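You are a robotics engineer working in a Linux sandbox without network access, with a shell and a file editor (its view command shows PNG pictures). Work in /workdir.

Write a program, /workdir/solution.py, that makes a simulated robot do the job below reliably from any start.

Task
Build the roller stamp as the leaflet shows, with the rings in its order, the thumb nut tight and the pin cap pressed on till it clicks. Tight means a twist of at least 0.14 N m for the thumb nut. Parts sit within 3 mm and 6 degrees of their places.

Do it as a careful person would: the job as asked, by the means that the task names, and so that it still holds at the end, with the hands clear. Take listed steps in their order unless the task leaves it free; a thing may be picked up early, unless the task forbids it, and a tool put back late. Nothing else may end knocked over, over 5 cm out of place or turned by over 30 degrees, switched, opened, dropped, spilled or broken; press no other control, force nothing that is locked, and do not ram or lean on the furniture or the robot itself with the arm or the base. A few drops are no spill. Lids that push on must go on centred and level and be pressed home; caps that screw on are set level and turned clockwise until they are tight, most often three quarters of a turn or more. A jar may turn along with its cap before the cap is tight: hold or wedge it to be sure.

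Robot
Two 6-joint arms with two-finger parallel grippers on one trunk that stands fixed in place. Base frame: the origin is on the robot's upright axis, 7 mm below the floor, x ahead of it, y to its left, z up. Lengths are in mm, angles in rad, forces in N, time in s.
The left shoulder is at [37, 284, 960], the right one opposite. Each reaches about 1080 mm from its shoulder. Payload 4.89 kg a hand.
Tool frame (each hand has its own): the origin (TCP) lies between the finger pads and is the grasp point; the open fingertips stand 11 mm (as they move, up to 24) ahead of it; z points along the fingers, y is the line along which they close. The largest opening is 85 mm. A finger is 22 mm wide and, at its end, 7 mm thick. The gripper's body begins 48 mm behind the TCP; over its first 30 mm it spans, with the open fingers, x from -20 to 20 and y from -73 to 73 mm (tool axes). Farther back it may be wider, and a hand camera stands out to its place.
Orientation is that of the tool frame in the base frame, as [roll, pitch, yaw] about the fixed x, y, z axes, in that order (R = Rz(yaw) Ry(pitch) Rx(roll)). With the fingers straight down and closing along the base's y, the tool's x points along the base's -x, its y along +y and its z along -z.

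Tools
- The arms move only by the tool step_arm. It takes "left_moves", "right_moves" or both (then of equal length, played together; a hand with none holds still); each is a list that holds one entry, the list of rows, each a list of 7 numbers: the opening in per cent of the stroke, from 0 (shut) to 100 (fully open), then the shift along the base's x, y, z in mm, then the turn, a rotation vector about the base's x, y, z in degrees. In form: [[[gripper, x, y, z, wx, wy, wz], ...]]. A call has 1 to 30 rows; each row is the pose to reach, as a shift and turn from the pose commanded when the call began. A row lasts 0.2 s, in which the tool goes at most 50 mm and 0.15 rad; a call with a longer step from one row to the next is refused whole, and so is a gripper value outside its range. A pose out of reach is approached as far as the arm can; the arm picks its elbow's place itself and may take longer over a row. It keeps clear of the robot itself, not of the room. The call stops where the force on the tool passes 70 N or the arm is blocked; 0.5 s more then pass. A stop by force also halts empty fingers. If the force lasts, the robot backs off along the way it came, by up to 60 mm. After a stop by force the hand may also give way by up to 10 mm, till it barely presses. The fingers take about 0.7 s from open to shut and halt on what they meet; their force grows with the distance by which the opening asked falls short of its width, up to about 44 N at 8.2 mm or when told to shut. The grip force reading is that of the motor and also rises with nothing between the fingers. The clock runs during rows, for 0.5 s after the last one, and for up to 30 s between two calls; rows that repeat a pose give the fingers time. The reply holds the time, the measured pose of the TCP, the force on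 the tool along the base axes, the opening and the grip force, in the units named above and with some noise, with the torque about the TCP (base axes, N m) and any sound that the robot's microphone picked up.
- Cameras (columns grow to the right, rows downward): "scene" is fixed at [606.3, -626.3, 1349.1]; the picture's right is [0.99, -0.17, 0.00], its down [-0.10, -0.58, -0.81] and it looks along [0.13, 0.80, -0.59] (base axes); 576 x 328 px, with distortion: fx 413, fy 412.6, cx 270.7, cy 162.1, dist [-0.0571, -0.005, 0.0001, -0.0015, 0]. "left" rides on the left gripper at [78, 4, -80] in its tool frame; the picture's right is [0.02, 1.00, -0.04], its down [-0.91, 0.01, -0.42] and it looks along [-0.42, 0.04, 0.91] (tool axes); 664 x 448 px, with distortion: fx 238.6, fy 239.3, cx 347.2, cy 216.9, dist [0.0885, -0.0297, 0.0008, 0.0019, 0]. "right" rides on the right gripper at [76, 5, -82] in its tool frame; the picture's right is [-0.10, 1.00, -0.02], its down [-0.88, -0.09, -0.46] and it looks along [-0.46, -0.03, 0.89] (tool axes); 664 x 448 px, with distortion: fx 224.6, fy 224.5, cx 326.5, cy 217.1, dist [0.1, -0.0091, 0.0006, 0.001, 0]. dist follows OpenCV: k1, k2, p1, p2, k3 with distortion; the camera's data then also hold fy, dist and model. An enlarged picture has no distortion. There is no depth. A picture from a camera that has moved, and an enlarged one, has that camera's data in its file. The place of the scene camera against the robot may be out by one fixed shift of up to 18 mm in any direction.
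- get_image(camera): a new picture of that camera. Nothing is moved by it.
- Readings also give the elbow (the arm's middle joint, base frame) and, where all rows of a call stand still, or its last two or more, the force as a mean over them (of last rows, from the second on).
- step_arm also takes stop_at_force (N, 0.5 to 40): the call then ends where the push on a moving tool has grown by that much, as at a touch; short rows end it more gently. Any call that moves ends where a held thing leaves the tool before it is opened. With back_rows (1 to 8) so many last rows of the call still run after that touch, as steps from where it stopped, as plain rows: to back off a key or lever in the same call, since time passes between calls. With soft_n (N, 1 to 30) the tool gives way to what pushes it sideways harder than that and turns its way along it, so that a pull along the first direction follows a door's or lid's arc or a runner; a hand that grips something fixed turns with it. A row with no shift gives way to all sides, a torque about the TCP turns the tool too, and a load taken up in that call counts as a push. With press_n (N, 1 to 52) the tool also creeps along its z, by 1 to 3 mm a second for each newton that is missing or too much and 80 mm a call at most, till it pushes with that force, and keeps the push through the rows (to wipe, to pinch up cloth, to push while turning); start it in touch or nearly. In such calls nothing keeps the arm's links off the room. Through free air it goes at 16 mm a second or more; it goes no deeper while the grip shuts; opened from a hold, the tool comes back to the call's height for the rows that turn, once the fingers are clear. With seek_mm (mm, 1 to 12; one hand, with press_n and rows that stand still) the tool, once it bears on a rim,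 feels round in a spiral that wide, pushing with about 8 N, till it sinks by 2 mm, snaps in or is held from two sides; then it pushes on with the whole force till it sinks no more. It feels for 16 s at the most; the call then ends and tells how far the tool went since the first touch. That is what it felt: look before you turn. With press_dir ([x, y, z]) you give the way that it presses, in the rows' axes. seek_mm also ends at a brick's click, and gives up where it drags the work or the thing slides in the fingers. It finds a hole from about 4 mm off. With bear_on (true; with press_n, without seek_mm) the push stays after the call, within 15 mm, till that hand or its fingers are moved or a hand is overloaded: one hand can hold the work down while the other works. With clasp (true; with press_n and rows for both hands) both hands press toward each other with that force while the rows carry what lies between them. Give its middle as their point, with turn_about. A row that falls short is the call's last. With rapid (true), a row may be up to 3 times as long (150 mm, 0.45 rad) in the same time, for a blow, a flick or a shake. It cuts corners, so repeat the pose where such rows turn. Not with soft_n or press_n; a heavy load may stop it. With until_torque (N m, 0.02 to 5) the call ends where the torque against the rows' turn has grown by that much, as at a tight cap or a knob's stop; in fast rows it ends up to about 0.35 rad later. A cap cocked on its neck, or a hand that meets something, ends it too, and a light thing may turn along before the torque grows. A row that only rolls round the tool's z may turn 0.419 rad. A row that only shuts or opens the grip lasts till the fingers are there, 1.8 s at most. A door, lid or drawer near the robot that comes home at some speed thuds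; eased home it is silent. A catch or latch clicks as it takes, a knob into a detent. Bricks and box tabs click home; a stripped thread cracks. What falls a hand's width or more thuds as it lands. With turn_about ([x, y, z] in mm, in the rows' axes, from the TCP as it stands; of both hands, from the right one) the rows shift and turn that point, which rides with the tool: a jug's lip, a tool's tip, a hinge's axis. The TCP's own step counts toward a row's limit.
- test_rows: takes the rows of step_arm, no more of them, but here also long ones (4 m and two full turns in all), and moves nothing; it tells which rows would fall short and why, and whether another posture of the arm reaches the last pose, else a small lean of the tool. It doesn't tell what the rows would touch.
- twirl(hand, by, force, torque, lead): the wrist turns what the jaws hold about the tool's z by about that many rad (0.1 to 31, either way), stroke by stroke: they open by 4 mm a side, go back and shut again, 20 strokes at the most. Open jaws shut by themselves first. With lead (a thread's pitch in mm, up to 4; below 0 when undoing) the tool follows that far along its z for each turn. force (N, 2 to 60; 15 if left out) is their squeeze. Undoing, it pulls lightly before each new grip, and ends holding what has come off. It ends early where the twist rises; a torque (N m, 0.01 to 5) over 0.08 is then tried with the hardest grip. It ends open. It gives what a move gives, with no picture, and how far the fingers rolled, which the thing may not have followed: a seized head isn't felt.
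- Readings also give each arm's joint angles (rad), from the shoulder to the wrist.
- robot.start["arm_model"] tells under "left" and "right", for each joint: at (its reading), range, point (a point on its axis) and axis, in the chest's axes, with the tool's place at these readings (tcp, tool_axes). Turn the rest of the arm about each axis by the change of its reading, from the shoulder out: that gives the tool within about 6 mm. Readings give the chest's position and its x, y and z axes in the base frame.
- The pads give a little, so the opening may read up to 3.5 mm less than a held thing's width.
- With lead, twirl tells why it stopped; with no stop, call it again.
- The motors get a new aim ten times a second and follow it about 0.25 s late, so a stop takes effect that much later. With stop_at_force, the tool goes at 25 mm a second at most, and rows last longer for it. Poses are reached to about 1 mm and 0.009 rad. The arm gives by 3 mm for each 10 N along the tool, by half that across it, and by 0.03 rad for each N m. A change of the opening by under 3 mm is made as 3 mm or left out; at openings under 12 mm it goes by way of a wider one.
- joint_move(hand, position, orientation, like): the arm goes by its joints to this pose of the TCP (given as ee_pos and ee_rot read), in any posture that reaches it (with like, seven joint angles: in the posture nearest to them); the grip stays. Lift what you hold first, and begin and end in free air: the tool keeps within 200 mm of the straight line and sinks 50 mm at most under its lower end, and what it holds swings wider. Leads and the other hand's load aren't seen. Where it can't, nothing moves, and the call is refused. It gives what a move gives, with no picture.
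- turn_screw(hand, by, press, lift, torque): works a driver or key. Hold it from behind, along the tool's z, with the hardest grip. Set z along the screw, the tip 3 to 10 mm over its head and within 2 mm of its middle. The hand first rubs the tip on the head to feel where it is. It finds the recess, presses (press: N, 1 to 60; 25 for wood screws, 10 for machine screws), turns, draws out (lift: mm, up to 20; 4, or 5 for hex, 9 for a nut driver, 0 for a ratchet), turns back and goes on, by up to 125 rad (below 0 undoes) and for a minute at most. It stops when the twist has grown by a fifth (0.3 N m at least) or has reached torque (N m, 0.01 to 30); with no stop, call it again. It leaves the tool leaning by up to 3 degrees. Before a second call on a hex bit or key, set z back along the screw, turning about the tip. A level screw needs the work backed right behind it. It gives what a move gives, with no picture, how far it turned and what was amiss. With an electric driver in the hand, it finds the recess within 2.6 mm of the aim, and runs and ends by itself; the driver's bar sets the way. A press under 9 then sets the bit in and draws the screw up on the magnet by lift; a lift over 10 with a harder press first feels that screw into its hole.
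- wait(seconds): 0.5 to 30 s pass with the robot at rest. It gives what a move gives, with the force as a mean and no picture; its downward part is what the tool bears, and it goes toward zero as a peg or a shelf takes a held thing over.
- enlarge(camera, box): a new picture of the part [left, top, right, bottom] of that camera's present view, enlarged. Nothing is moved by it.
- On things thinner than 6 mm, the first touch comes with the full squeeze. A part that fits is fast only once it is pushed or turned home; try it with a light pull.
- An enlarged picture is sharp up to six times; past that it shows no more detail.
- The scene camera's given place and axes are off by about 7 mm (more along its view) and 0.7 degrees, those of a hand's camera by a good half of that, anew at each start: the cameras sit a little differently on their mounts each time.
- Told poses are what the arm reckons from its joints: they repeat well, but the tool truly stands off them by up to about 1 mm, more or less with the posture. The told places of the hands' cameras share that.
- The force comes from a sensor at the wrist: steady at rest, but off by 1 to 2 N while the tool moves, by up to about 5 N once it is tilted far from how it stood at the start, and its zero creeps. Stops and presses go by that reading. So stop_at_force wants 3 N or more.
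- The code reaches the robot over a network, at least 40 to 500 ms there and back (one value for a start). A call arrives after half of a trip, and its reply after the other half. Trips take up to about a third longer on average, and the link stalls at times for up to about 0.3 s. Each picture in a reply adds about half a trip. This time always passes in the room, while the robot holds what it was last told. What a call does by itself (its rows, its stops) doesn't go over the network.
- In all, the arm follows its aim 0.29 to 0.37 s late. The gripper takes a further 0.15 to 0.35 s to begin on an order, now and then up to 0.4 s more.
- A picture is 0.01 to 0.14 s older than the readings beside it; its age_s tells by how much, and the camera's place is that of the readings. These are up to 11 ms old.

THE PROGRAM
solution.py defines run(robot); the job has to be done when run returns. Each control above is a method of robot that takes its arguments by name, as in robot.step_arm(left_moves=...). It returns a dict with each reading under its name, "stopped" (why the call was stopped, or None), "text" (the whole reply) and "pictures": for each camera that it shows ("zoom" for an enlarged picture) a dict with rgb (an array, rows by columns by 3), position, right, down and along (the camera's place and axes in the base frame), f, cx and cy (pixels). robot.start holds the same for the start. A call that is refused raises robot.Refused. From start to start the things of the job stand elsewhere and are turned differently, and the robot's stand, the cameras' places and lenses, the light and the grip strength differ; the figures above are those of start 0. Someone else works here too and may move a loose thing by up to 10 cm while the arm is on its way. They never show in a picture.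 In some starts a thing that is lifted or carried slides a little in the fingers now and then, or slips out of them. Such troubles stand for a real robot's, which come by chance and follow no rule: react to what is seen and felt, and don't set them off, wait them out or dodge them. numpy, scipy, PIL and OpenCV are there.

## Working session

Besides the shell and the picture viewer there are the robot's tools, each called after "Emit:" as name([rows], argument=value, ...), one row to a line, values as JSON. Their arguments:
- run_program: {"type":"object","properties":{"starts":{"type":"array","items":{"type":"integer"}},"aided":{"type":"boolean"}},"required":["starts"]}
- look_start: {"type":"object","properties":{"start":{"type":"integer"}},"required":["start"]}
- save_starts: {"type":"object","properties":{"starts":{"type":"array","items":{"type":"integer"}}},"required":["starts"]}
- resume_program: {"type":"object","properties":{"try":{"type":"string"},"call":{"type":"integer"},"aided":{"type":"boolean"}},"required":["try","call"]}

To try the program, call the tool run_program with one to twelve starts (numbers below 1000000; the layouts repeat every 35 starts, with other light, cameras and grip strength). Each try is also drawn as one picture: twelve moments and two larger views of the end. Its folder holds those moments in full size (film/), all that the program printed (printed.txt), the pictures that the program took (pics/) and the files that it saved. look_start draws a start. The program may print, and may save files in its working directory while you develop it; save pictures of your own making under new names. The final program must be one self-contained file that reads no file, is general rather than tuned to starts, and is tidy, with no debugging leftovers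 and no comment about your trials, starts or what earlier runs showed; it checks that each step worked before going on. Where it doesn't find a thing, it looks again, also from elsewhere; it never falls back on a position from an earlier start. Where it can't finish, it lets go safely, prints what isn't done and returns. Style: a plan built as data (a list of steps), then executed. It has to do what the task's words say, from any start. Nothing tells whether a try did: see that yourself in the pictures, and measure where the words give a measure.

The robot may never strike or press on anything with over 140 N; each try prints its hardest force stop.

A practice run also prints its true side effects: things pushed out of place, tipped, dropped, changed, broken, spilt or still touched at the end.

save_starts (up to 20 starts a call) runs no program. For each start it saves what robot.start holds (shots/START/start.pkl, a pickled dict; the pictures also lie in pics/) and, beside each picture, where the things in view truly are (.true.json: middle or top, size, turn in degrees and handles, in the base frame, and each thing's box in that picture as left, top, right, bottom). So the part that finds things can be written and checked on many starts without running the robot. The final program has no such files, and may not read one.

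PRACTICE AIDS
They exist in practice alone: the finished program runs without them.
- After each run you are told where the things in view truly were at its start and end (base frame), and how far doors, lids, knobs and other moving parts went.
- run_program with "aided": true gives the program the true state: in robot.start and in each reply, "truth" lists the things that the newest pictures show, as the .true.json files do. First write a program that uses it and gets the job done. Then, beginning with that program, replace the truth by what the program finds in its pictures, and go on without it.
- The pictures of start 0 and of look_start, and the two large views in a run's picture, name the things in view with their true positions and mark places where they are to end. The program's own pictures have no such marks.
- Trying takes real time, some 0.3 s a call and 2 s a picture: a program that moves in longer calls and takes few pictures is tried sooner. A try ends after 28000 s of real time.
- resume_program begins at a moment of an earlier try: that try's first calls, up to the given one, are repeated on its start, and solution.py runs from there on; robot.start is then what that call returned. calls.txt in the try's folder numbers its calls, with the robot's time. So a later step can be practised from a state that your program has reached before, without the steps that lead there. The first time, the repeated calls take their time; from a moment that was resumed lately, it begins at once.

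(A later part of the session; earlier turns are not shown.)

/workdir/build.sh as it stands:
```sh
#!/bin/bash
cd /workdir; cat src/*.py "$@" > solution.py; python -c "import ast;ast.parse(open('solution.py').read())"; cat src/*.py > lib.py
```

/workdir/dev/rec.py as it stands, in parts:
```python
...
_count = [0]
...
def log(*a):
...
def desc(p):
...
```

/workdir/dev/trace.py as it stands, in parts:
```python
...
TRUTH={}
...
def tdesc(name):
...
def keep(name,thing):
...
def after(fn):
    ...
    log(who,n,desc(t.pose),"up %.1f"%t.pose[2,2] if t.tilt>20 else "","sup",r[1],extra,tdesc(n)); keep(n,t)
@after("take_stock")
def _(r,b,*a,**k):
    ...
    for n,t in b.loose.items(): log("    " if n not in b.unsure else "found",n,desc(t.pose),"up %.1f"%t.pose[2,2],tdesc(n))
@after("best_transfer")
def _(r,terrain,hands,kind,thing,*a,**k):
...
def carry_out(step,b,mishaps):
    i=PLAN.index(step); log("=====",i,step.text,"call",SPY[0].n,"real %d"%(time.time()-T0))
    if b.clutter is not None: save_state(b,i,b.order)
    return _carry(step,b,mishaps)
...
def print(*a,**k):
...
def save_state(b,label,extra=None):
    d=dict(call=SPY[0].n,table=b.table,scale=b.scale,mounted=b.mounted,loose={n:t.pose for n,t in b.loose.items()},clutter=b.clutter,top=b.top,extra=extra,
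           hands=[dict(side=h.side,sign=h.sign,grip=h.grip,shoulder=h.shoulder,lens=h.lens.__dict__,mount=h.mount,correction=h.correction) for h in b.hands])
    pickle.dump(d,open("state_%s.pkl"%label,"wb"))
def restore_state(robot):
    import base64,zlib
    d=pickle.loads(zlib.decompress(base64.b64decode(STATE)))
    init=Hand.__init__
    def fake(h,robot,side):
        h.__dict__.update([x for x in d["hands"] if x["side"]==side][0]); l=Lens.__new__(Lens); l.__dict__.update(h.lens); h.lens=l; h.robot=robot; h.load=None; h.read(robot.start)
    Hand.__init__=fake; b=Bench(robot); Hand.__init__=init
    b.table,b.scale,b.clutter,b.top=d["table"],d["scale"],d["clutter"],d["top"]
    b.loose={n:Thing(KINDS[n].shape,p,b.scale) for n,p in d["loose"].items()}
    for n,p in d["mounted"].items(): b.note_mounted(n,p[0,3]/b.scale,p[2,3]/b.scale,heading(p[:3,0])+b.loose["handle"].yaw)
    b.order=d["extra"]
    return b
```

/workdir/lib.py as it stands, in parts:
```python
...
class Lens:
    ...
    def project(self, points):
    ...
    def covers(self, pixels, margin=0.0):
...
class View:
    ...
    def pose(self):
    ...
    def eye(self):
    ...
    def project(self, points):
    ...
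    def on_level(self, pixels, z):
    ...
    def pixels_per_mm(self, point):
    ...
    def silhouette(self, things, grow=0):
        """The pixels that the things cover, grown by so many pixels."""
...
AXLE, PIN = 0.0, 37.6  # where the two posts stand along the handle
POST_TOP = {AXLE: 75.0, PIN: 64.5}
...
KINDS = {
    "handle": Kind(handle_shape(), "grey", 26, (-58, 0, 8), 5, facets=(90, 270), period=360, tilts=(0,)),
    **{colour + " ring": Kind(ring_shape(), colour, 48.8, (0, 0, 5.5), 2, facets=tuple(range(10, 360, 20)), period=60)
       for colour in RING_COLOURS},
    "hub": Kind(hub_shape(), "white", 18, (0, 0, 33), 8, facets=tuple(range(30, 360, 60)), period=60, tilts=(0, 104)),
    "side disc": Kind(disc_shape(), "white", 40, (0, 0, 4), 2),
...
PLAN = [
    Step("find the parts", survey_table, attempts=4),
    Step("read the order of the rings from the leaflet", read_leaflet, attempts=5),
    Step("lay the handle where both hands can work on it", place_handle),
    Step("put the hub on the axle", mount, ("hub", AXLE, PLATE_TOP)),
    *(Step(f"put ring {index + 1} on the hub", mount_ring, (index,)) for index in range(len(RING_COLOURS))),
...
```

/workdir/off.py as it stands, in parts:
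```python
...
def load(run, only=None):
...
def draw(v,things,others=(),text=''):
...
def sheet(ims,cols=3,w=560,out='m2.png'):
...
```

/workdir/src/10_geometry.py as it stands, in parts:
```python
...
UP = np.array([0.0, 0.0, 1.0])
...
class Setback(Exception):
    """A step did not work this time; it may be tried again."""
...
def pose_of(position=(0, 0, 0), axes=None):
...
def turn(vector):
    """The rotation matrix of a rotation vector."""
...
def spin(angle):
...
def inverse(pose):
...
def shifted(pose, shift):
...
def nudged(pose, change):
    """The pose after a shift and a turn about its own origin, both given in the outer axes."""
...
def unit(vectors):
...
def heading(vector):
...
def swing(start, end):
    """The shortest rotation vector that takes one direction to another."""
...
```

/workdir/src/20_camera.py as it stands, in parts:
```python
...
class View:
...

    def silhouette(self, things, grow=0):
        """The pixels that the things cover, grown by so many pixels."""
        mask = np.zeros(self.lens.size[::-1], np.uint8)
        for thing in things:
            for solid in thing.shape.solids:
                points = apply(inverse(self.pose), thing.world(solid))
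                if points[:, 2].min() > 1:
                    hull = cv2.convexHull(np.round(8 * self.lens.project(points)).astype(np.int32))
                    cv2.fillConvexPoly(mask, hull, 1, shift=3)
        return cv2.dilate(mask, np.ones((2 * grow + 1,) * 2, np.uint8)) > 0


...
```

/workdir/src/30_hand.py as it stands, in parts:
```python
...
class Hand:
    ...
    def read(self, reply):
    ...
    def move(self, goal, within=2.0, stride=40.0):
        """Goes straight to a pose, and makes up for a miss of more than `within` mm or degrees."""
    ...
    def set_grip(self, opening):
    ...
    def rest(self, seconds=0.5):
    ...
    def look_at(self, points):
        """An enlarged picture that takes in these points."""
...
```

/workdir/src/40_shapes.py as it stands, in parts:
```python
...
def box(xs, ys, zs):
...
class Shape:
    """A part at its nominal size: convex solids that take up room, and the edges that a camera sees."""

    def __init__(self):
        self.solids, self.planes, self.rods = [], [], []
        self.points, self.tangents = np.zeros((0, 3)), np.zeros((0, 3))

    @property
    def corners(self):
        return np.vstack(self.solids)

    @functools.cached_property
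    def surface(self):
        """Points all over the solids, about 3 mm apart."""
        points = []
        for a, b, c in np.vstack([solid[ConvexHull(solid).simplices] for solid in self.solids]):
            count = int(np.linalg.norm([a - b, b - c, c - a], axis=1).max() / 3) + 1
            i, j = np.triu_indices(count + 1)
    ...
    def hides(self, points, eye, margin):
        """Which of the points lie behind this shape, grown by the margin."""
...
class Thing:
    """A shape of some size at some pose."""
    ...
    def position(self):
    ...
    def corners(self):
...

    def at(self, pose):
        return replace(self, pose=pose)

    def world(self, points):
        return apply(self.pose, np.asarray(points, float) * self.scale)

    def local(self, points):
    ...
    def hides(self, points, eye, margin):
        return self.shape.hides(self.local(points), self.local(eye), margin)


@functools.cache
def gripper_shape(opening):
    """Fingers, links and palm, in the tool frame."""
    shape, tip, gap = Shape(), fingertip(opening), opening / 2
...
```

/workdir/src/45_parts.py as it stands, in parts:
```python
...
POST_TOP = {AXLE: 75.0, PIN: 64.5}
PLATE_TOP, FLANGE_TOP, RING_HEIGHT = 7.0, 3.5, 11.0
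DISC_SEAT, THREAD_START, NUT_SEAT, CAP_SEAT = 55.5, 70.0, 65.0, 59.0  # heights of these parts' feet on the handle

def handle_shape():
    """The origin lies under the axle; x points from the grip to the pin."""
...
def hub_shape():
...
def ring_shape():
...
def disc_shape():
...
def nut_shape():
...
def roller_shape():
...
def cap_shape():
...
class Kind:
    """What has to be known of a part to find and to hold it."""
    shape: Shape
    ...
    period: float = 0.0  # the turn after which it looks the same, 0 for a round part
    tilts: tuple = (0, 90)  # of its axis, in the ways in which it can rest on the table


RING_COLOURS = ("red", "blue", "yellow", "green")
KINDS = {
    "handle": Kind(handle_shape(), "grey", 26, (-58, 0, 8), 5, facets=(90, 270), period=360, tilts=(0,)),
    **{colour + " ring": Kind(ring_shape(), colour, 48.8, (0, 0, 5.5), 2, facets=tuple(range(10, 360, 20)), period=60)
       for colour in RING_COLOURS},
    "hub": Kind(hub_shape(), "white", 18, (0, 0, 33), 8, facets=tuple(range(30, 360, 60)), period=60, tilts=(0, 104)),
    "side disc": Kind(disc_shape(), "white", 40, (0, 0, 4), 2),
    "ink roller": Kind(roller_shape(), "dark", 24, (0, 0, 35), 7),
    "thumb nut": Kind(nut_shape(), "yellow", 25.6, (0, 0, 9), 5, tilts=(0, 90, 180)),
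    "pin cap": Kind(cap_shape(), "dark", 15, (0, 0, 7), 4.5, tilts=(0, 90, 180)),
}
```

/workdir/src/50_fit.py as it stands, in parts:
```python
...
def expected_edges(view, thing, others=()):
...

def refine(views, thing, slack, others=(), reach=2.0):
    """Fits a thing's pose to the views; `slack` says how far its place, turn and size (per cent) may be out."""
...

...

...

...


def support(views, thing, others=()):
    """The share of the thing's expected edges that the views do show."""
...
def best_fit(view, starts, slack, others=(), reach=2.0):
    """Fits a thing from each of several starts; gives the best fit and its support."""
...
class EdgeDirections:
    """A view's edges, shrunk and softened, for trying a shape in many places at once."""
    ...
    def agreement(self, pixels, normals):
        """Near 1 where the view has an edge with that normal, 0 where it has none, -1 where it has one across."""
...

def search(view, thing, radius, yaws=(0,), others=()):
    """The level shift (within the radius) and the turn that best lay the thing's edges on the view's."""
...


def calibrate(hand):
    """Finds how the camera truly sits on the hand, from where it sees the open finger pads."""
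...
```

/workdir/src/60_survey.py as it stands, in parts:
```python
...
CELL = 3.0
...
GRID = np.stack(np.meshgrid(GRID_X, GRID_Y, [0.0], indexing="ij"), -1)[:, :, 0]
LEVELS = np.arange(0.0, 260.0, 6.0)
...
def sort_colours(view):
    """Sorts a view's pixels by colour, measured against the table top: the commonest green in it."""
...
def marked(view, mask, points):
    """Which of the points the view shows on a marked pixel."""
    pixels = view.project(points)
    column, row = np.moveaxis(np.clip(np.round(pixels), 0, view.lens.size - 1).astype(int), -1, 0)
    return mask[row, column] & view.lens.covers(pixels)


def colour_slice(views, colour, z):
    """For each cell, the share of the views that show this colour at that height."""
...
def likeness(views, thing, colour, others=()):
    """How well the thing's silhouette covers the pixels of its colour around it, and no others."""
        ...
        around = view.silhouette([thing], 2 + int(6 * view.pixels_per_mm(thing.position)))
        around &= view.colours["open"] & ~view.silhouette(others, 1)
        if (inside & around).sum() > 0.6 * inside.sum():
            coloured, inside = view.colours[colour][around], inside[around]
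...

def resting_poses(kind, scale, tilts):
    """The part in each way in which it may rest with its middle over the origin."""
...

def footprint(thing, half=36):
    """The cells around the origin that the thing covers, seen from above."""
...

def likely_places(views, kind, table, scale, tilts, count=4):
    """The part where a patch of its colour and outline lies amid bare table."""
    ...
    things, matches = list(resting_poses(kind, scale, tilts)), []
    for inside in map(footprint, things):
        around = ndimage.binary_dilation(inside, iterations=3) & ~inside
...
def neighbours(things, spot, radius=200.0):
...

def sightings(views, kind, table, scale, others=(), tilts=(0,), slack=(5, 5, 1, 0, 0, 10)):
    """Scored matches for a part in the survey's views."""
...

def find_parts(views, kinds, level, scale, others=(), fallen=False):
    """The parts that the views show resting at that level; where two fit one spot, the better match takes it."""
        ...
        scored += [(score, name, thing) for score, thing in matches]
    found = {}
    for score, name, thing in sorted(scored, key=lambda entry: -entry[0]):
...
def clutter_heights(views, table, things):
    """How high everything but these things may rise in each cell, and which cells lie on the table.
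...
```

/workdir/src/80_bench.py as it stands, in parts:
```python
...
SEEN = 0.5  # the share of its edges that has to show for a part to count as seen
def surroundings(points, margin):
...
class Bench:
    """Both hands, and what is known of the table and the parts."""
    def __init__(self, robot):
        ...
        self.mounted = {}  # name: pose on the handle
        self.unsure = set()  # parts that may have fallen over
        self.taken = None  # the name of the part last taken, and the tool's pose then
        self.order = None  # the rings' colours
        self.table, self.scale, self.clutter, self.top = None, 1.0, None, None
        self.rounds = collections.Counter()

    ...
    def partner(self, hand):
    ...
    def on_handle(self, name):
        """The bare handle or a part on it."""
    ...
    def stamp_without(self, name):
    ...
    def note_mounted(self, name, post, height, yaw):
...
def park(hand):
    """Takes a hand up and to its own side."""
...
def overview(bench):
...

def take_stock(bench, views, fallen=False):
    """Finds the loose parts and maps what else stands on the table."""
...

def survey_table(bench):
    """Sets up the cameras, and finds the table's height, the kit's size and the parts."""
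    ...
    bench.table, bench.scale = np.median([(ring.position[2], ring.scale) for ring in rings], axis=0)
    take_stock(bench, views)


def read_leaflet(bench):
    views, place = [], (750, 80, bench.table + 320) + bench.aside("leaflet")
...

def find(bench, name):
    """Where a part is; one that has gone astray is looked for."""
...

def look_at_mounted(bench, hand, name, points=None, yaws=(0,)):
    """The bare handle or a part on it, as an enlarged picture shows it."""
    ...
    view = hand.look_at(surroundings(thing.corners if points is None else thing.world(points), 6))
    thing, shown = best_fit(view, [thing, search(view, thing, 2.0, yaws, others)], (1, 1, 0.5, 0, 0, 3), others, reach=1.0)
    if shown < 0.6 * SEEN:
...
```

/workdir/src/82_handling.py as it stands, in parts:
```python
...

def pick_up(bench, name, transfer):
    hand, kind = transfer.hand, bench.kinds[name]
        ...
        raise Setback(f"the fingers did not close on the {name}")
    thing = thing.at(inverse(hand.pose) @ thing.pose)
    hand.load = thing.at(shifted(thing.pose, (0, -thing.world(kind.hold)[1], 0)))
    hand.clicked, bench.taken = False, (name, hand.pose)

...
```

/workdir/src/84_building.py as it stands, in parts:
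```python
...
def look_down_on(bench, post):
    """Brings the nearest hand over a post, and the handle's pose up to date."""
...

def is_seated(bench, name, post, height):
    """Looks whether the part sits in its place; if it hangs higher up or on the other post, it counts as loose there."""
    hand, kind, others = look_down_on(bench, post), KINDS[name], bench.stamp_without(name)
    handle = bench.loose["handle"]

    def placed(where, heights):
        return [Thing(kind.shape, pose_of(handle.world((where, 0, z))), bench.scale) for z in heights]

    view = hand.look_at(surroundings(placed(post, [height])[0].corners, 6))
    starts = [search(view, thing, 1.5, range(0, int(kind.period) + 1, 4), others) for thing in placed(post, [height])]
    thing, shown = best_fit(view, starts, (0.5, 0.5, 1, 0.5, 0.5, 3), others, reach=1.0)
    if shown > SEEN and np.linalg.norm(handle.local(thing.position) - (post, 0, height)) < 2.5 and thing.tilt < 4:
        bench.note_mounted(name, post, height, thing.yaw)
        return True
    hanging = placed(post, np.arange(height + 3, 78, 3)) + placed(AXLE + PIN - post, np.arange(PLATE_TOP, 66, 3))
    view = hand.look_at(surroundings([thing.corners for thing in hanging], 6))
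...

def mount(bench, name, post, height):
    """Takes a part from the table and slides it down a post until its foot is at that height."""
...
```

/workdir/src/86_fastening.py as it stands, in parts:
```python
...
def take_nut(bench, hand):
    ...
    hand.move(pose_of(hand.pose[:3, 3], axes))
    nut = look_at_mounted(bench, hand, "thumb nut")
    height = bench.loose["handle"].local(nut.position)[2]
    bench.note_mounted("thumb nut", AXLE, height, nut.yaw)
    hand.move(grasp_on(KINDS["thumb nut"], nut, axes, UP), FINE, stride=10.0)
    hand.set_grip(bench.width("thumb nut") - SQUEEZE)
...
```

View /workdir/m2.png

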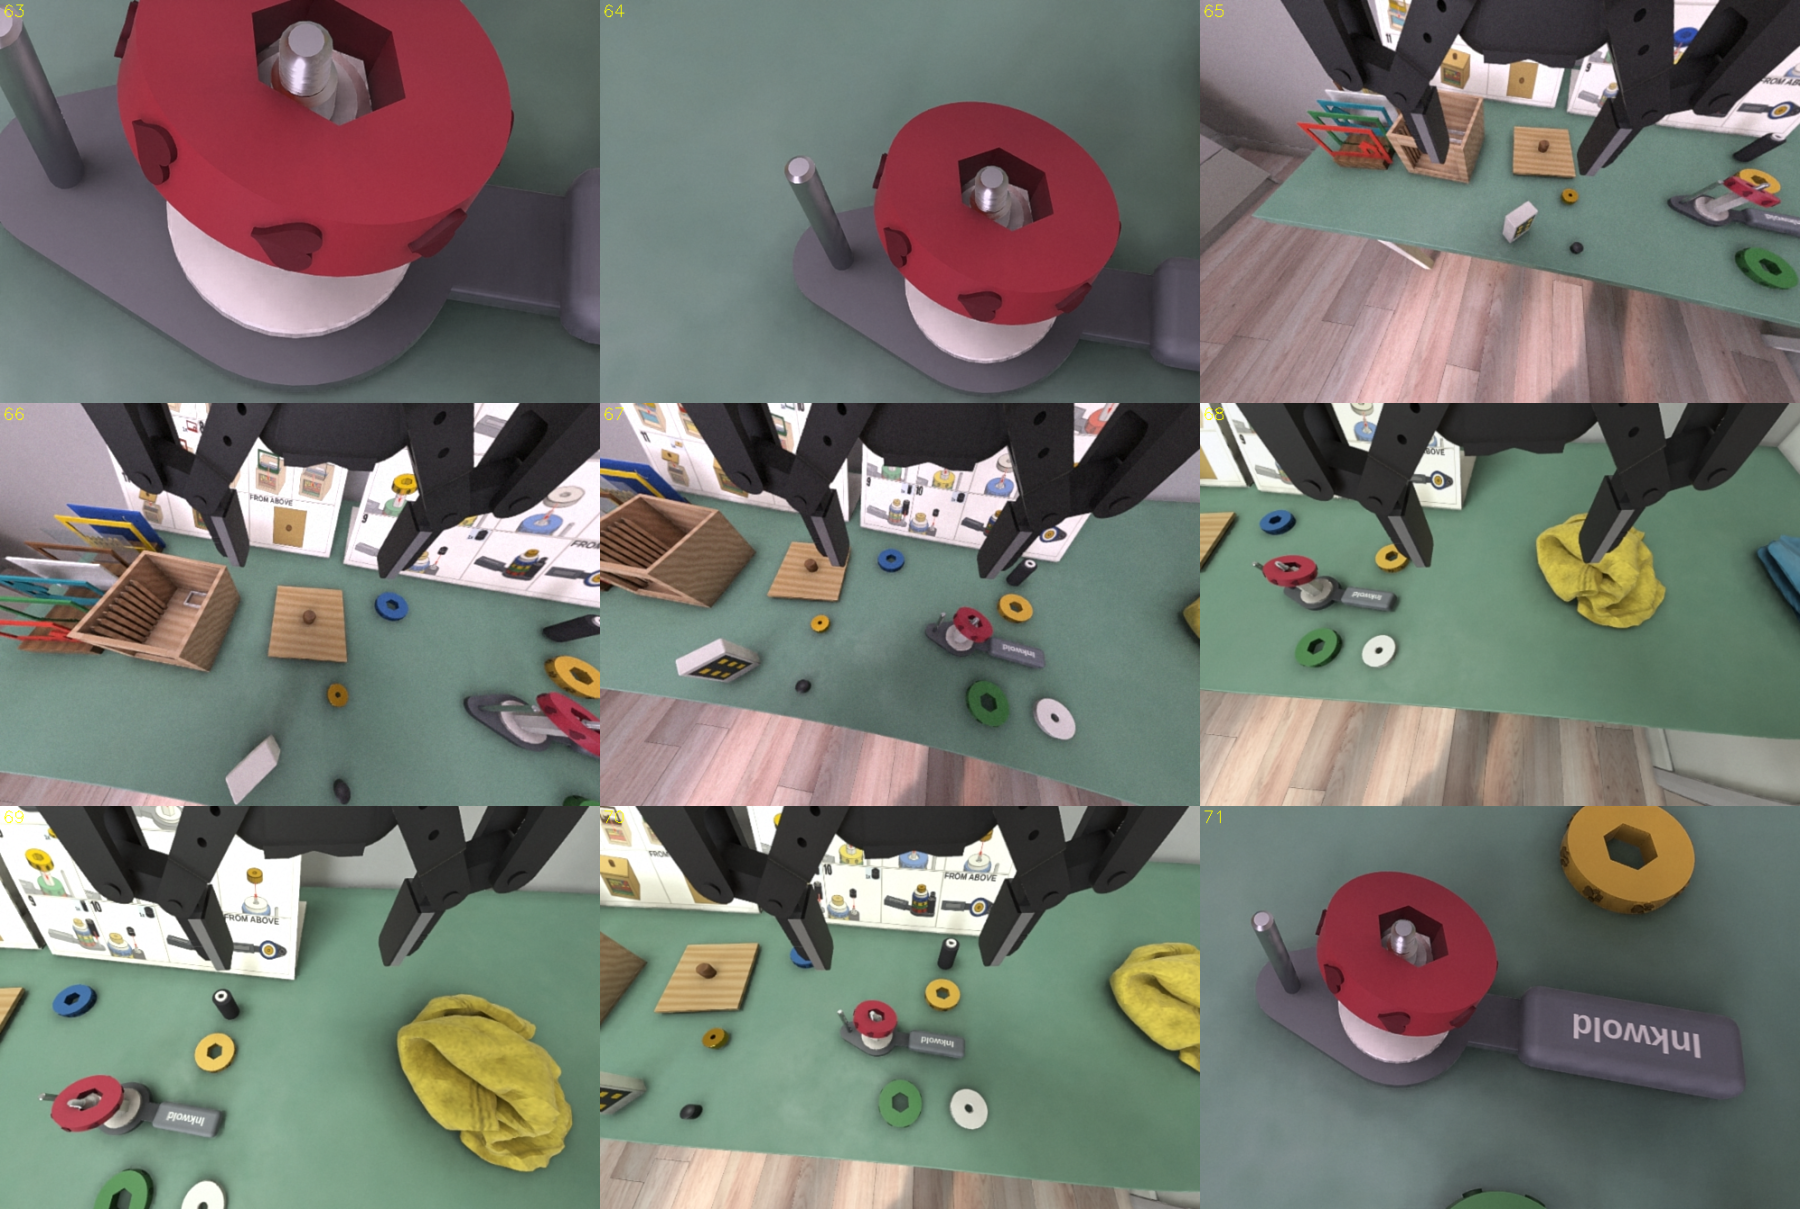

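```bash
cd /workdir && cp -r src src_v1 && python - <<'E'
def sub(p,old,new,count=1):
    s=open(p).read(); assert old in s,(p,old); open(p,'w').write(s.replace(old,new) if count==0 else s.replace(old,new,count))
def between(p,a,b,new):
    s=open(p).read(); i=s.index(a); j=s.index(b,i) if b else len(s); open(p,'w').write(s[:i]+new+s[j:])
import inspect
open('ed.py','w').write('''def sub(p,old,new,count=1):
    s=open(p).read(); assert old in s,(p,old); open(p,'w').write(s.replace(old,new) if count==0 else s.replace(old,new,count))
def between(p,a,b,new):
    s=open(p).read(); i=s.index(a); j=s.index(b,i) if b else len(s); open(p,'w').write(s[:i]+new+s[j:])
''')
p='src/45_parts.py'
sub(p,'''PLATE_TOP, FLANGE_TOP, RING_HEIGHT = 7.0, 3.5, 11.0
DISC_SEAT, THREAD_START, NUT_SEAT, CAP_SEAT = 55.5, 70.0, 65.0, 59.0  # heights of these parts' feet on the handle''',
'''PLATE_TOP, FLANGE_TOP, RING_HEIGHT = 7.0, 3.5, 11.0
POST_FOOT, DISC_SEAT, THREAD_START, NUT_SEAT, CAP_SEAT = 8.0, 56.0, 70.5, 64.5, 59.0  # heights at which parts come to rest''')
sub(p,'''    tilts: tuple = (0, 90)  # of its axis, in the ways in which it can rest on the table
''','''    reversible: bool = False  # whether it is the same either way up
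''')
between(p,'KINDS = {',None,'''KINDS = {
    "handle": Kind(handle_shape(), "grey", 26, (-58, 0, 8), 5, facets=(90, 270), period=360),
    **{colour + " ring": Kind(ring_shape(), colour, 48.8, (0, 0, 5.5), 2, tuple(range(10, 360, 20)), period=60, reversible=True)
       for colour in RING_COLOURS},
    "hub": Kind(hub_shape(), "white", 18, (0, 0, 33), 8, facets=tuple(range(30, 360, 60)), period=60),
    "side disc": Kind(disc_shape(), "white", 40, (0, 0, 4), 2, reversible=True),
    "ink roller": Kind(roller_shape(), "dark", 24, (0, 0, 35), 7, reversible=True),
    "thumb nut": Kind(nut_shape(), "yellow", 25.6, (0, 0, 9), 5),
    "pin cap": Kind(cap_shape(), "dark", 15, (0, 0, 7), 4.5),
}
''')
p='src/40_shapes.py'
sub(p,'''    def world(self, points):''','''    def centred(self, middle, axes):
        """The same thing with its middle at that point."""
        turned = self.at(pose_of(axes=axes))
        return self.at(shifted(turned.pose, middle - turned.middle))

    def world(self, points):''')
sub(p,'''    def at(self, pose):''','''    @property
    def size(self):
        return np.ptp(self.shape.corners, axis=0).max() * self.scale

    def at(self, pose):''')
p='src/50_fit.py'
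sub(p,'''def calibrate(hand):''','''def all_ways_up(count=360):
    """Turns that point a part's axis in directions spread evenly over the sphere, the upper ones first."""
    for index, height in enumerate(np.linspace(1, -1, count)):
        yield turn(np.degrees(np.arccos(height)) * spin(137.5 * index)[:, 0])


def search_all_ways(views, thing, turns, others):
    """The thing in each of the turns, shifted to where its edges best lie on those of the views; the best come first."""
    step = thing.size / 40
    shifts, lookups, scored = box(*[np.arange(-16, 17) * step] * 3), [], []
    for view in views:
        directions = EdgeDirections(view, 1 / step / view.pixels_per_mm(thing.middle))
        moves = (view.project(thing.middle + shifts) - view.project(thing.middle)) * directions.shrink
        moves, which = np.unique(np.round(moves), axis=0, return_inverse=True)
        lookups.append((view, directions, moves[:, None] / directions.shrink, which.ravel()))
    for axes in turns:
        turned, score, count = thing.centred(thing.middle, axes), 0, 10
        for view, directions, moves, which in lookups:
            edges = expected_edges(view, turned)
            score = score + directions.agreement(edges.pixels[::2] + moves, edges.normals[::2]).sum(1)[which]
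            count += len(edges.points)
        scored.append((score.max() / np.sqrt(count), turned.at(shifted(turned.pose, shifts[score.argmax()]))))
    return [thing for _, thing in sorted(scored, key=lambda entry: -entry[0])]


def calibrate(hand):''')
for p in ('src/84_building.py','src/90_plan.py'): sub(p,'PLATE_TOP','POST_FOOT',0)
E
cat t_surv.py | head -40
```

```text
from off import *
import sys,time
C={('2','left'):[1.67,2.42,9.95,0.17,0.07,-0.17],('2','right'):[-2.42,-2.98,2.43,-0.1,-0.01,-0.11],('24','left'):[4.61,-3.92,-4.,-0.32,-0.15,-0.04],('24','right'):[0.38,0.65,-9.29,-0.27,0.04,0.16]}
ims=[]
for run in sys.argv[1:]:
    allv,hands,T=load(run,lambda n,t:t in('survey','first')); t0=time.time()
    if '006' in run:
        for s,h in hands.items(): h.correction=nudged(np.eye(4),C[run.split('start')[1],s])
    for v in allv: sort_colours(v)
    views=[v for v in allv if v.tag=='survey']; first=[v for v in allv if v.tag=='first'] or views[2::3]
    zt=T[0]['roller hub']['foot_top_z'][0]; st=T[0]['roller stamp handle']['size'][0]/162.5
    z=rough_table_height(first)
    R=[sightings(views,KINDS[c+' ring'],z,1.0,slack=(5,5,15,0,0,10,10))[0] for c in RING_COLOURS]
    z=np.median([t.position[2] for s,t in R if t]); sc=np.median([t.scale for s,t in R if t]); out=[]
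    print(run,'z',round(z-zt,1),'scale',round(sc/st,3),round(time.time()-t0,1))
    for n,k in KINDS.items():
        S=sightings(views,k,z,sc); tt=true_thing(T[0],TRUE[n])
        e=[np.linalg.norm((t.position-tt.position)[:2]) for s,t in S]
        def who(t): return min(KIND,key=lambda m:np.linalg.norm(true_thing(T[0],m).middle[:2]-t.middle[:2])) if any(overlap(t,true_thing(T[0],m)) for m in KIND) else '?'
        out.append(f"{n.split()[0]} "+' '.join(f"{s:.2f}"+(f"e{ee:.1f}" if ee<5 else '@'+who(t).split()[-1]) for (s,t),ee in list(zip(S,e))[:2] if s>0.2))
    print('   ',' | '.join(out),round(time.time()-t0,1))
```

```bash
cd /workdir && cat > src/62_strays.py <<'E'


# ------------------------------------------------------------------ parts that have gone astray

NEUTRAL = {"white", "grey", "dark"}
HALF_TURN = np.diag([1.0, -1.0, -1.0])


def stray_spots(views, colour, size, table, lookalikes, fixtures, count=4):
    """Points where the views show a lump of this colour and size; those inside the fixtures' heights come last."""
    levels, votes, voters = LEVELS[:16] + 4, 0.0, 0.0
    points = GRID[:, :, None] + (table + levels)[:, None] * UP
    for view in views:
        shown = view.colours["open"] & ~view.silhouette(lookalikes, 1)
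        verdicts = marked(view, shown * (1 + view.colours[colour]), points)
        votes, voters = votes + (verdicts == 2), voters + (verdicts > 0)
    filled = (votes / np.maximum(voters, 2)) ** 2
    near, wide = (ndimage.gaussian_filter(filled, share * size / CELL * np.array([1, 1, 0.5]), mode="constant")
                  for share in (0.25, 0.5))
    lumps = (near - wide) * np.where(levels < fixtures[..., None], 0.25, 1.0)
    peaks = map(tuple, np.argwhere((lumps == ndimage.maximum_filter(lumps, 7)) & (lumps > 0.005)))
    return [points[peak] for peak in sorted(peaks, key=lambda peak: -lumps[peak])[:count]]


def all_ways_up(kind):
    """Turns that point a part's axis in directions spread evenly over the sphere, or over its upper half."""
    for index, height in enumerate(np.arange(1, -0.1 if kind.reversible else -1, -0.005)):
        yield turn(np.degrees(np.arccos(height)) * spin(137.5 * index)[:, 0])


def collides(thing, table, others):
    """Whether the thing would have to lie partly inside the table or inside one of the others."""
    points = thing.middle + 0.8 * (thing.surface - thing.middle)
    return thing.corners[:, 2].min() < table - 4 or any(other.contains(points).mean() > 0.15 for other in others)


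def any_way_up(close, views, kind, thing, table, others):
    """Fits a part that may lie in any way to an enlarged view and the survey's views; gives a score and the fit."""
    starts = placements(close, [thing.centred(thing.middle, axes) for axes in all_ways_up(kind)],
                        0.3 * thing.size + 4, thing.size / 40)
    starts = sorted(starts[:40], key=lambda start: -likeness(views, start, kind.colour, others))[:4] + starts[:6]
    if not kind.reversible:
        starts += [start.centred(start.middle, start.pose[:3, :3] @ HALF_TURN) for start in starts]
    scored, slack = [(0.0, thing)], (4, 4, 4, 10, 10, 10)
    for start in starts:
        fit = refine([close, *views], start, slack, others, reach=thing.size / 16)
        fit = search(close, fit, 1.0, range(0, int(kind.period) + 1, 5), others)
        fit = refine([close, *views], fit, slack, others, reach=1.0)
        if likeness(views, fit, kind.colour, others) > 0.35 and not collides(fit, table, others):
            scored.append((support([close], fit, others), fit))
    score, fit = max(scored, key=lambda entry: entry[0])
    return score, fit.centred(fit.middle, fit.pose[:3, :3] @ HALF_TURN) if kind.reversible and fit.tilt > 90 else fit
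E
python - <<'E'
from ed import *
p='src/50_fit.py'
between(p,'def search(view','def calibrate','''def placements(view, things, radius, step, others=()):
    """Each thing after the level shift (within the radius) that best lays its edges on the view's; the best come first."""
    density, scored = view.pixels_per_mm(things[0].position), []
    directions = EdgeDirections(view, 1 / step / density)
    steps = np.arange(-radius * density, radius * density, 1 / directions.shrink)
    shifts = np.stack(np.meshgrid(steps, steps), -1).reshape(-1, 2)
    for thing in things:
        edges = expected_edges(view, thing, others)
        if len(edges.points) >= 10:
            score = directions.agreement(edges.pixels + shifts[:, None], edges.normals).mean(1)
            middle = thing.world(edges.points.mean(0))
            found = view.on_level(view.project(middle) + shifts[score.argmax()], middle[2])[0]
            scored.append((score.max(), thing.at(shifted(thing.pose, found - middle))))
    return [thing for _, thing in sorted(scored, key=lambda entry: -entry[0])] or things


def search(view, thing, radius, yaws=(0,), others=()):
    """The thing after the level shift and the turn about its own axis that fit the view best."""
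    turned = [thing.at(thing.pose @ pose_of(axes=spin(yaw))) for yaw in yaws]
    return placements(view, turned, radius, 0.5, others)[0]


''')
p='src/40_shapes.py'
sub(p,'''        return self.shape.hides(self.local(points), self.local(eye), margin)
''','''        return self.shape.hides(self.local(points), self.local(eye), margin)

    def contains(self, points):
        points = self.local(points)
        return np.any([(points @ planes[:, :3].T + planes[:, 3]).max(1) < 0 for planes in self.shape.planes], axis=0)
''')
p='src/60_survey.py'
sub(p,'''    """Which of the points the view shows on a marked pixel."""''','''    """The mask's value where the view shows each of the points; nothing for those out of view."""''')
sub(p,'mask[row, column] & view.lens.covers(pixels)','mask[row, column] * view.lens.covers(pixels)')
between(p,'def resting_poses','def footprint','')
between(p,'def likely_places','    for inside in','''def likely_places(views, kind, table, scale, count=4):
    """The part, upright, where a patch of its colour and outline lies amid bare table."""
    coloured, bare = colour_slice(views, kind.colour, table + 6), colour_slice(views, "table", table)
    upright, matches = Thing(kind.shape, np.eye(4), scale), []
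    things = [upright.centred(upright.middle * UP, spin(yaw)) for yaw in np.arange(0, max(kind.period, 1), 10)]
''')
between(p,'def sightings','        near = ','''def sightings(views, kind, table, scale, others=(), slack=(5, 5, 1, 0, 0, 10)):
    """Scored matches for an upright part in the survey's views."""
    scored = []
    for thing in likely_places(views, kind, table, scale):
''')
between(p,'def find_parts','    found = {}','''def find_parts(views, kinds, table, scale, others=()):
    """The parts that stand upright on the table; where two fit one spot, the better match takes it."""
    scored = [(score, name, thing) for name, kind in kinds.items()
              for score, thing in sightings(views, kind, table, scale, others)]
''')
p='src/80_bench.py'
sub(p,'''        self.unsure = set()  # parts that may have fallen over
''','')
sub(p,'''        self.table, self.scale, self.clutter, self.top = None, 1.0, None, None
''','''        self.table, self.scale = None, 1.0
        self.top, self.clutter, self.fixtures = None, None, None  # maps: the table, what else is on it now and was at first
''')
between(p,'def take_stock','def survey_table','')
sub(p,'''    take_stock(bench, views)


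def read''','''    bench.loose = find_parts(views, KINDS, bench.table, bench.scale)
    bench.clutter, bench.top = clutter_heights(views, bench.table, bench.others())
    bench.fixtures = np.where(bench.top, bench.clutter, np.inf)


def read''')
between(p,'def find(bench','def look_at_mounted','''def inspect(bench, views, name, spot):
    """Goes back to the view that shows a spot best, and enlarges it; gives a score and the part as it lies there."""
    thing = Thing(KINDS[name].shape, np.eye(4), bench.scale).centred(spot, np.eye(3))
    others = neighbours(bench.others(), spot)

    def drawback(view):
        hidden = [other.hides(thing.surface, view.eye, 0.0) for other in others]
        hidden.append(~marked(view, view.colours["open"], thing.surface))
        return abs(np.linalg.norm(swing(UP, view.eye - spot)) - 28) + 60 * np.any(hidden, axis=0).mean()

    views = sorted(views, key=drawback)[:4]
    hand = views[0].hand
    park(bench.partner(hand))
    hand.move(views[0].tool, within=10.0)
    close = hand.look_at(surroundings(thing.corners, thing.size / 2))
    return any_way_up(close, views, KINDS[name], thing, bench.table, others)


def find_stray(bench, views, name):
    """Looks closer at each lump of the part's colour and along the posts, till the part is found."""
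    kind, best_score = KINDS[name], SEEN
    known = {**bench.loose, **{other: bench.on_handle(other) for other in ("handle", *bench.mounted)}}
    lookalikes = [thing for other, thing in known.items() if {KINDS[other].colour, kind.colour} <= NEUTRAL
                  or KINDS[other].colour == kind.colour]
    size = Thing(kind.shape, np.eye(4), bench.scale).size
    on_posts = bench.loose["handle"].world(box(POST_TOP, (0,), (70, 45, 20)))
    for spot in [*stray_spots(views, kind.colour, size, bench.table, lookalikes, bench.fixtures), *on_posts]:
        score, thing = inspect(bench, views, name, spot)
        if score > 1.3 * SEEN:
            bench.loose[name] = thing
            return


def find(bench, name):
    """Where a part is; if it has gone astray, the whole table is looked over anew."""
    if name not in bench.loose:
        views = overview(bench)
        bench.loose = {other: thing for other, thing in bench.loose.items()
                       if likeness(views, thing, bench.kinds[other].colour, bench.others(other)) > 0.25}
        if "handle" not in bench.loose:
            bench.loose.update(find_parts(views, {"handle": bench.kinds["handle"]}, bench.table, bench.scale))
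        if "handle" in bench.loose and name != "handle":
            find_stray(bench, views, name)
        bench.clutter, bench.top = clutter_heights(views, bench.table, bench.others())
    if name not in bench.loose:
        raise Setback(f"the {name} is not to be seen")
    return bench.loose[name]


# looking from close by


def look_closely(bench, hand, name, radius=12.0):
    """Brings a loose part's pose up to date from where the hand is."""
    thing, kind = bench.loose.pop(name), bench.kinds[name]
    others = neighbours(bench.others(), thing.position)
    view = hand.look_at(surroundings(thing.corners, radius))
    if name == "handle":
        thing = thing.at(pose_of((*thing.position[:2], bench.table), spin(thing.yaw)))
    span = {0: 0, 60: 30, 360: 10}[kind.period]
    starts = [thing, search(view, thing, radius, np.arange(-span, span + 1, 2), others)]
    thing, shown = best_fit(view, starts, (3, 3, 1.5, 4, 4, 5) if thing.tilt > 1 else (3, 3, 0.7, 0, 0, 5), others)
    if shown < SEEN * (0.8 if name == "handle" else 1):
        raise Setback(f"the {name} is no longer where it was")
    bench.loose[name] = thing


''')
sub(p,'kind, best_score = KINDS[name], SEEN','kind = KINDS[name]')
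sub(p,'(1, 1, 0.5, 0, 0, 3), others','(1, 1, 1, 0, 0, 3), others')
p='src/82_handling.py'
sub(p,'''    thing = thing.at(inverse(hand.pose) @ thing.pose)
    hand.load = thing.at(shifted(thing.pose, (0, -thing.world(kind.hold)[1], 0)))
''','''    hand.load = squared_up(kind, thing.at(inverse(hand.pose) @ thing.pose))
''')
sub(p,'''def pick_up(''','''def squared_up(kind, thing):
    """A part in the tool frame, after the pads have pushed it to their middle and turned it flat against them."""
    axes = thing.pose[:3, :3]
    normal = max((axes @ spin(facet)[:, 0] for facet in kind.facets), key=lambda normal: normal[1])
    if not kind.period:
        normal = unit(np.cross(axes[:, 2], np.cross((0, 1, 0), axes[:, 2])))
    turned = thing.at(pose_of(axes=turn(swing(normal, (0, 1, 0))) @ axes))
    return thing.at(shifted(turned.pose, thing.world(kind.hold) * (1, 0, 1) - turned.world(kind.hold)))


def pick_up(''')
p='src/84_building.py'
between(p,'def is_seated','def mount(','''def is_seated(bench, name, post, height):
    """Looks whether the part sits in its place, and notes it if so."""
    hand = look_down_on(bench, post)
    kind, others = KINDS[name], bench.stamp_without(name)
    seat = Thing(kind.shape, pose_of(bench.loose["handle"].world((post, 0, height))), bench.scale)
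    view = hand.look_at(surroundings(seat.corners, 6))
    starts = [search(view, seat, 2.0, range(0, int(kind.period) + 1, 4), others)]
    thing, shown = best_fit(view, starts, (0.7, 0.7, 1.5, 2, 2, 3), others, reach=1.0)
    if shown < 1.2 * SEEN or np.linalg.norm(thing.position - seat.position) > 3 or thing.tilt > 5:
        return False
    bench.note_mounted(name, post, height, thing.yaw)
    return True


''')
p='src/86_fastening.py'
between(p,'    nut = look_at_mounted(bench, hand, "thumb nut")','    hand.move(grasp_on','''    nut = look_at_mounted(bench, hand, "thumb nut", slack=(0.5, 0.5, 3))
    height = bench.loose["handle"].local(nut.position)[2]
    bench.note_mounted("thumb nut", AXLE, height, nut.yaw)
''')
p='src/80_bench.py'
sub(p,'points=None, yaws=(0,)):','points=None, yaws=(0,), slack=(1, 1, 0.5, 0, 0, 3)):')
sub(p,'(1, 1, 1, 0, 0, 3), others','slack, others')
p='dev/trace.py'
between(p,'@after("take_stock")','@after("best_transfer")','''def stock(b):
    log("stock: table",b.table,"scale",b.scale,"true",TRUTH.get("handle") and TRUTH["handle"]["size"][0]/162.5,"missing",set(KINDS)-{*b.loose,*b.mounted})
    for n,t in b.loose.items(): log("    ",n,desc(t.pose),tdesc(n))
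@after("inspect")
def _(r,b,views,name,spot):
    t=r[1]; log("inspect",name,"spot",spot,"score",r[0],"middle",t.middle,"tilt",t.tilt,"foot",t.corners[:,2].min(),tdesc(name)); keep(name,t)
    pickle.dump(dict(name=name,spot=spot,views=[v.number for v in views],close=_count[0],truth=TRUTH.get(name),table=b.table,scale=b.scale,mounted=b.mounted,fixtures=b.fixtures.astype(np.float16),loose={n:t.pose for n,t in b.loose.items()}),open("stray_%03d.pkl"%_count[0],"wb"))
''')
sub(p,'''    if b.clutter is not None: save_state''','''    if i==1: stock(b)
    if b.clutter is not None: save_state''')
sub(p,'top=b.top,','top=b.top,fixtures=b.fixtures,')
sub(p,'''    b.order=d''','''    b.fixtures=d["fixtures"]; b.order=d''')
sub(p,'h.load=None; h.read','h.load=None; h.clicked=False; h.read')
E
./build.sh dev/rec.py dev/trace.py
cat > t_stray0.py <<'E'
from off import *
import time
run='runs/022_start24'
V,h,_=load(run,lambda n,t:n in (65,66,67,68,69,70,71))
d=pickle.load(open(run+'/state_4.pkl','rb'))
views=[sort_colours(v) for v in V[:6]]; s=d['scale']
b=Bench.__new__(Bench); b.kinds=dict(KINDS); b.mounted={}; b.scale=s; b.loose={n:Thing(KINDS[n].shape,p,s) for n,p in d['loose'].items() if n!='red ring'}
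for n,p in d["mounted"].items(): b.note_mounted(n,p[0,3]/b.scale,p[2,3]/b.scale,heading(p[:3,0])+b.loose["handle"].yaw)
fx=np.where(d['top'],d['clutter'],np.inf)
print({n:round(likeness(views,t,b.kinds[n].colour,b.others(n)),2) for n,t in b.loose.items()})
for name in ['red ring','pin cap','thumb nut','side disc','ink roller','blue ring']:
    t0=time.time(); kind=KINDS[name]
    known = {**b.loose, **{other: b.on_handle(other) for other in ("handle", *b.mounted)}}
    look=[thing for other, thing in known.items() if other!=name and ({KINDS[other].colour, kind.colour} <= NEUTRAL or KINDS[other].colour == kind.colour)]
    th=Thing(kind.shape,np.eye(4),s)
    S=stray_spots(views,kind.colour,th.size,d['table'],look,fx); print(name,S,name in b.loose and b.loose[name].middle,time.time()-t0)
    if name=='red ring':
        sc,f=any_way_up(V[6],views,kind,th.centred(S[0],np.eye(3)),d['table'],neighbours(b.others(),S[0])); print(sc,f.middle,f.tilt,time.time()-t0)
E
python t_stray0.py
```

```text
{'thumb nut': np.float64(0.89), 'blue ring': np.float64(0.87), 'green ring': np.float64(0.89), 'yellow ring': np.float64(0.88), 'side disc': np.float64(0.89), 'ink roller': np.float64(0.72), 'pin cap': np.float64(0.68), 'handle': np.float64(0.85)}
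red ring [array([717.  , -36.  , 798.46]), array([756.  , 519.  , 804.46]), array([768.  , 558.  , 768.46]), array([747.  , 582.  , 828.46])] False 1.0279455184936523
0.0 [717.   -36.   798.46] 0.0 7.034735202789307
pin cap [array([630.  , 186.  , 750.46]), array([ 915.  , -216.  ,  792.46]), array([1029.  ,  183.  ,  834.46]), array([ 915.  , -117.  ,  804.46])] [631.61 185.77 747.87] 0.974313497543335
thumb nut [array([720.  , 186.  , 750.46]), array([966.  , 270.  , 792.46]), array([981.  , 294.  , 780.46]), array([ 708.  , -357.  ,  828.46])] [720.78 187.46 747.46] 0.8339002132415771
side disc [array([ 624.  , -138.  ,  756.46]), array([927.  , 231.  , 810.46]), array([ 912.  , -219.  ,  756.46]), array([972.  , 321.  , 822.46])] [ 626.29 -139.93  744.55] 0.9129734039306641
ink roller [array([ 843.  , -141.  ,  762.46]), array([1005.  ,  543.  ,  774.46]), array([ 549.  , -285.  ,  762.46]), array([1167.  ,  141.  ,  762.46])] [ 843.41 -140.31  767.07] 0.9084978103637695
blue ring [array([861.  ,  84.  , 756.46]), array([951.  , 522.  , 804.46]), array([990.  , 555.  , 768.46]), array([996.  , 576.  , 774.46])] [868.4   90.53 745.79] 0.8948273658752441
```

```bash
cd /workdir && cat >> t_stray0.py <<'E'
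kind=KINDS['red ring']; thing=Thing(kind.shape,np.eye(4),s).centred(np.array([717,-36,798.5]),np.eye(3)); close=V[6]; others=neighbours(b.others(),thing.middle)
starts = placements(close, [thing.centred(thing.middle, axes) for axes in all_ways_up(kind)], 0.3 * thing.size + 4, thing.size / 40)
ims=[]
for st in starts[:3]:
    fit = refine([close, *views], st, (4,4,4,10,10,10), others, reach=thing.size / 16)
    print(st.middle,st.tilt,fit.middle,fit.tilt,likeness(views,fit,'red',others),likeness(views,fit,'red'),collides(fit,d['table'],others),support([close],fit,others))
    ims+=[draw(close,[fit])]
sheet(ims)
E
python t_stray0.py | tail -3
```

```text
[721.84 -31.69 798.5 ] 23.073918065630988 [721.34 -32.12 799.85] 26.150182563566723 0.0 0.875795177109106 False 0.43484047
[720.58 -31.65 798.5 ] 28.35763657632799 [721.37 -32.04 799.83] 26.249876989837038 0.0 0.8700284663877652 False 0.47660926
[721.83 -31.7  798.5 ] 19.09105251286037 [721.4  -31.89 799.76] 26.10747990113902 0.0 0.8651016141798091 False 0.5294438
```

```bash
cd /workdir && python - <<'E'
from ed import *
p='src/20_camera.py'
sub(p,'''    def silhouette(self, things, grow=0):
        """The pixels that the things cover, grown by so many pixels."""''','''    def silhouette(self, things, grow=0, within=np.inf):
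        """The pixels that the things cover, grown by so many pixels; pieces farther off than `within` are left out."""''')
sub(p,'if points[:, 2].min() > 1:','if points[:, 2].min() > 1 and np.linalg.norm(points.mean(0)) < within:')
p='src/60_survey.py'
sub(p,'''        around &= view.colours["open"] & ~view.silhouette(others, 1)
''','''        hidden = view.silhouette(others, 1, within=np.linalg.norm(thing.middle - view.eye))
        around &= view.colours["open"] & ~hidden & (inside | ~view.silhouette(others, 1))
''')
p='src/62_strays.py'
sub(p,'''        fit = refine([close, *views], fit, slack, others, reach=1.0)
''','''        fit = refine([close], fit, (1, 1, 1, 5, 5, 5), others, reach=1.0)
''')
sub(p,'scored, slack = [(0.0, thing)], (4, 4, 4, 10, 10, 10)','scored = [(0.0, thing)]')
sub(p,'start, slack, others, reach=thing','start, (4, 4, 4, 10, 10, 10), others, reach=thing')
E
cat > dev/drop.py <<'E'


# ---- dev only: lets go of each part once, to practise finding and taking it again
RNG=[None]; DROPPED=collections.Counter()
_aim=aim
def aim(bench,hand,name,post,height):
    seat=_aim(bench,hand,name,post,height)
    if DROPPED[name]>=DROPS.get(name,0): return seat
    DROPPED[name]+=1
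    if RNG[0] is None: RNG[0]=np.random.default_rng(int(bench.table*1000)+SEED)
    r=RNG[0]; mode=r.choice(3,p=(.3,.45,.25)); to=(seat[:3,3]-(hand.pose@hand.load.pose)[:3,3])*(1,1,0)
    if mode==1: hand.move(shifted(hand.pose,to*r.uniform(.4,1)))
    if mode==2:
        hand.move(shifted(hand.pose,-to*2)); hand.move(nudged(hand.pose,np.r_[0,0,0,hand.pose[:3,1]*r.uniform(-35,35)]))
    log("DROP",name,mode); hand.set_grip(hand.opening+10); hand.rest(1)
    raise Setback("let go on purpose")
PLAN[:]=[s for s in PLAN if s.action is not tighten_nut]
E
cat > dev/p.py <<'E'
SEED=0; DROPS={"hub":1,"red ring":1,"green ring":1,"side disc":1,"thumb nut":1,"ink roller":1,"pin cap":1}
E
./build.sh dev/rec.py dev/trace.py dev/drop.py dev/p.py; python t_stray0.py | head -3
```

```text
{'thumb nut': np.float64(0.89), 'blue ring': np.float64(0.87), 'green ring': np.float64(0.89), 'yellow ring': np.float64(0.88), 'side disc': np.float64(0.89), 'ink roller': np.float64(0.72), 'pin cap': np.float64(0.68), 'handle': np.float64(0.85)}
red ring [array([717.  , -36.  , 798.46]), array([756.  , 519.  , 804.46]), array([768.  , 558.  , 768.46]), array([747.  , 582.  , 828.46])] False 1.0406527519226074
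0.8893343 [721.36 -31.27 799.92] 24.684640660541003 5.293727874755859
```

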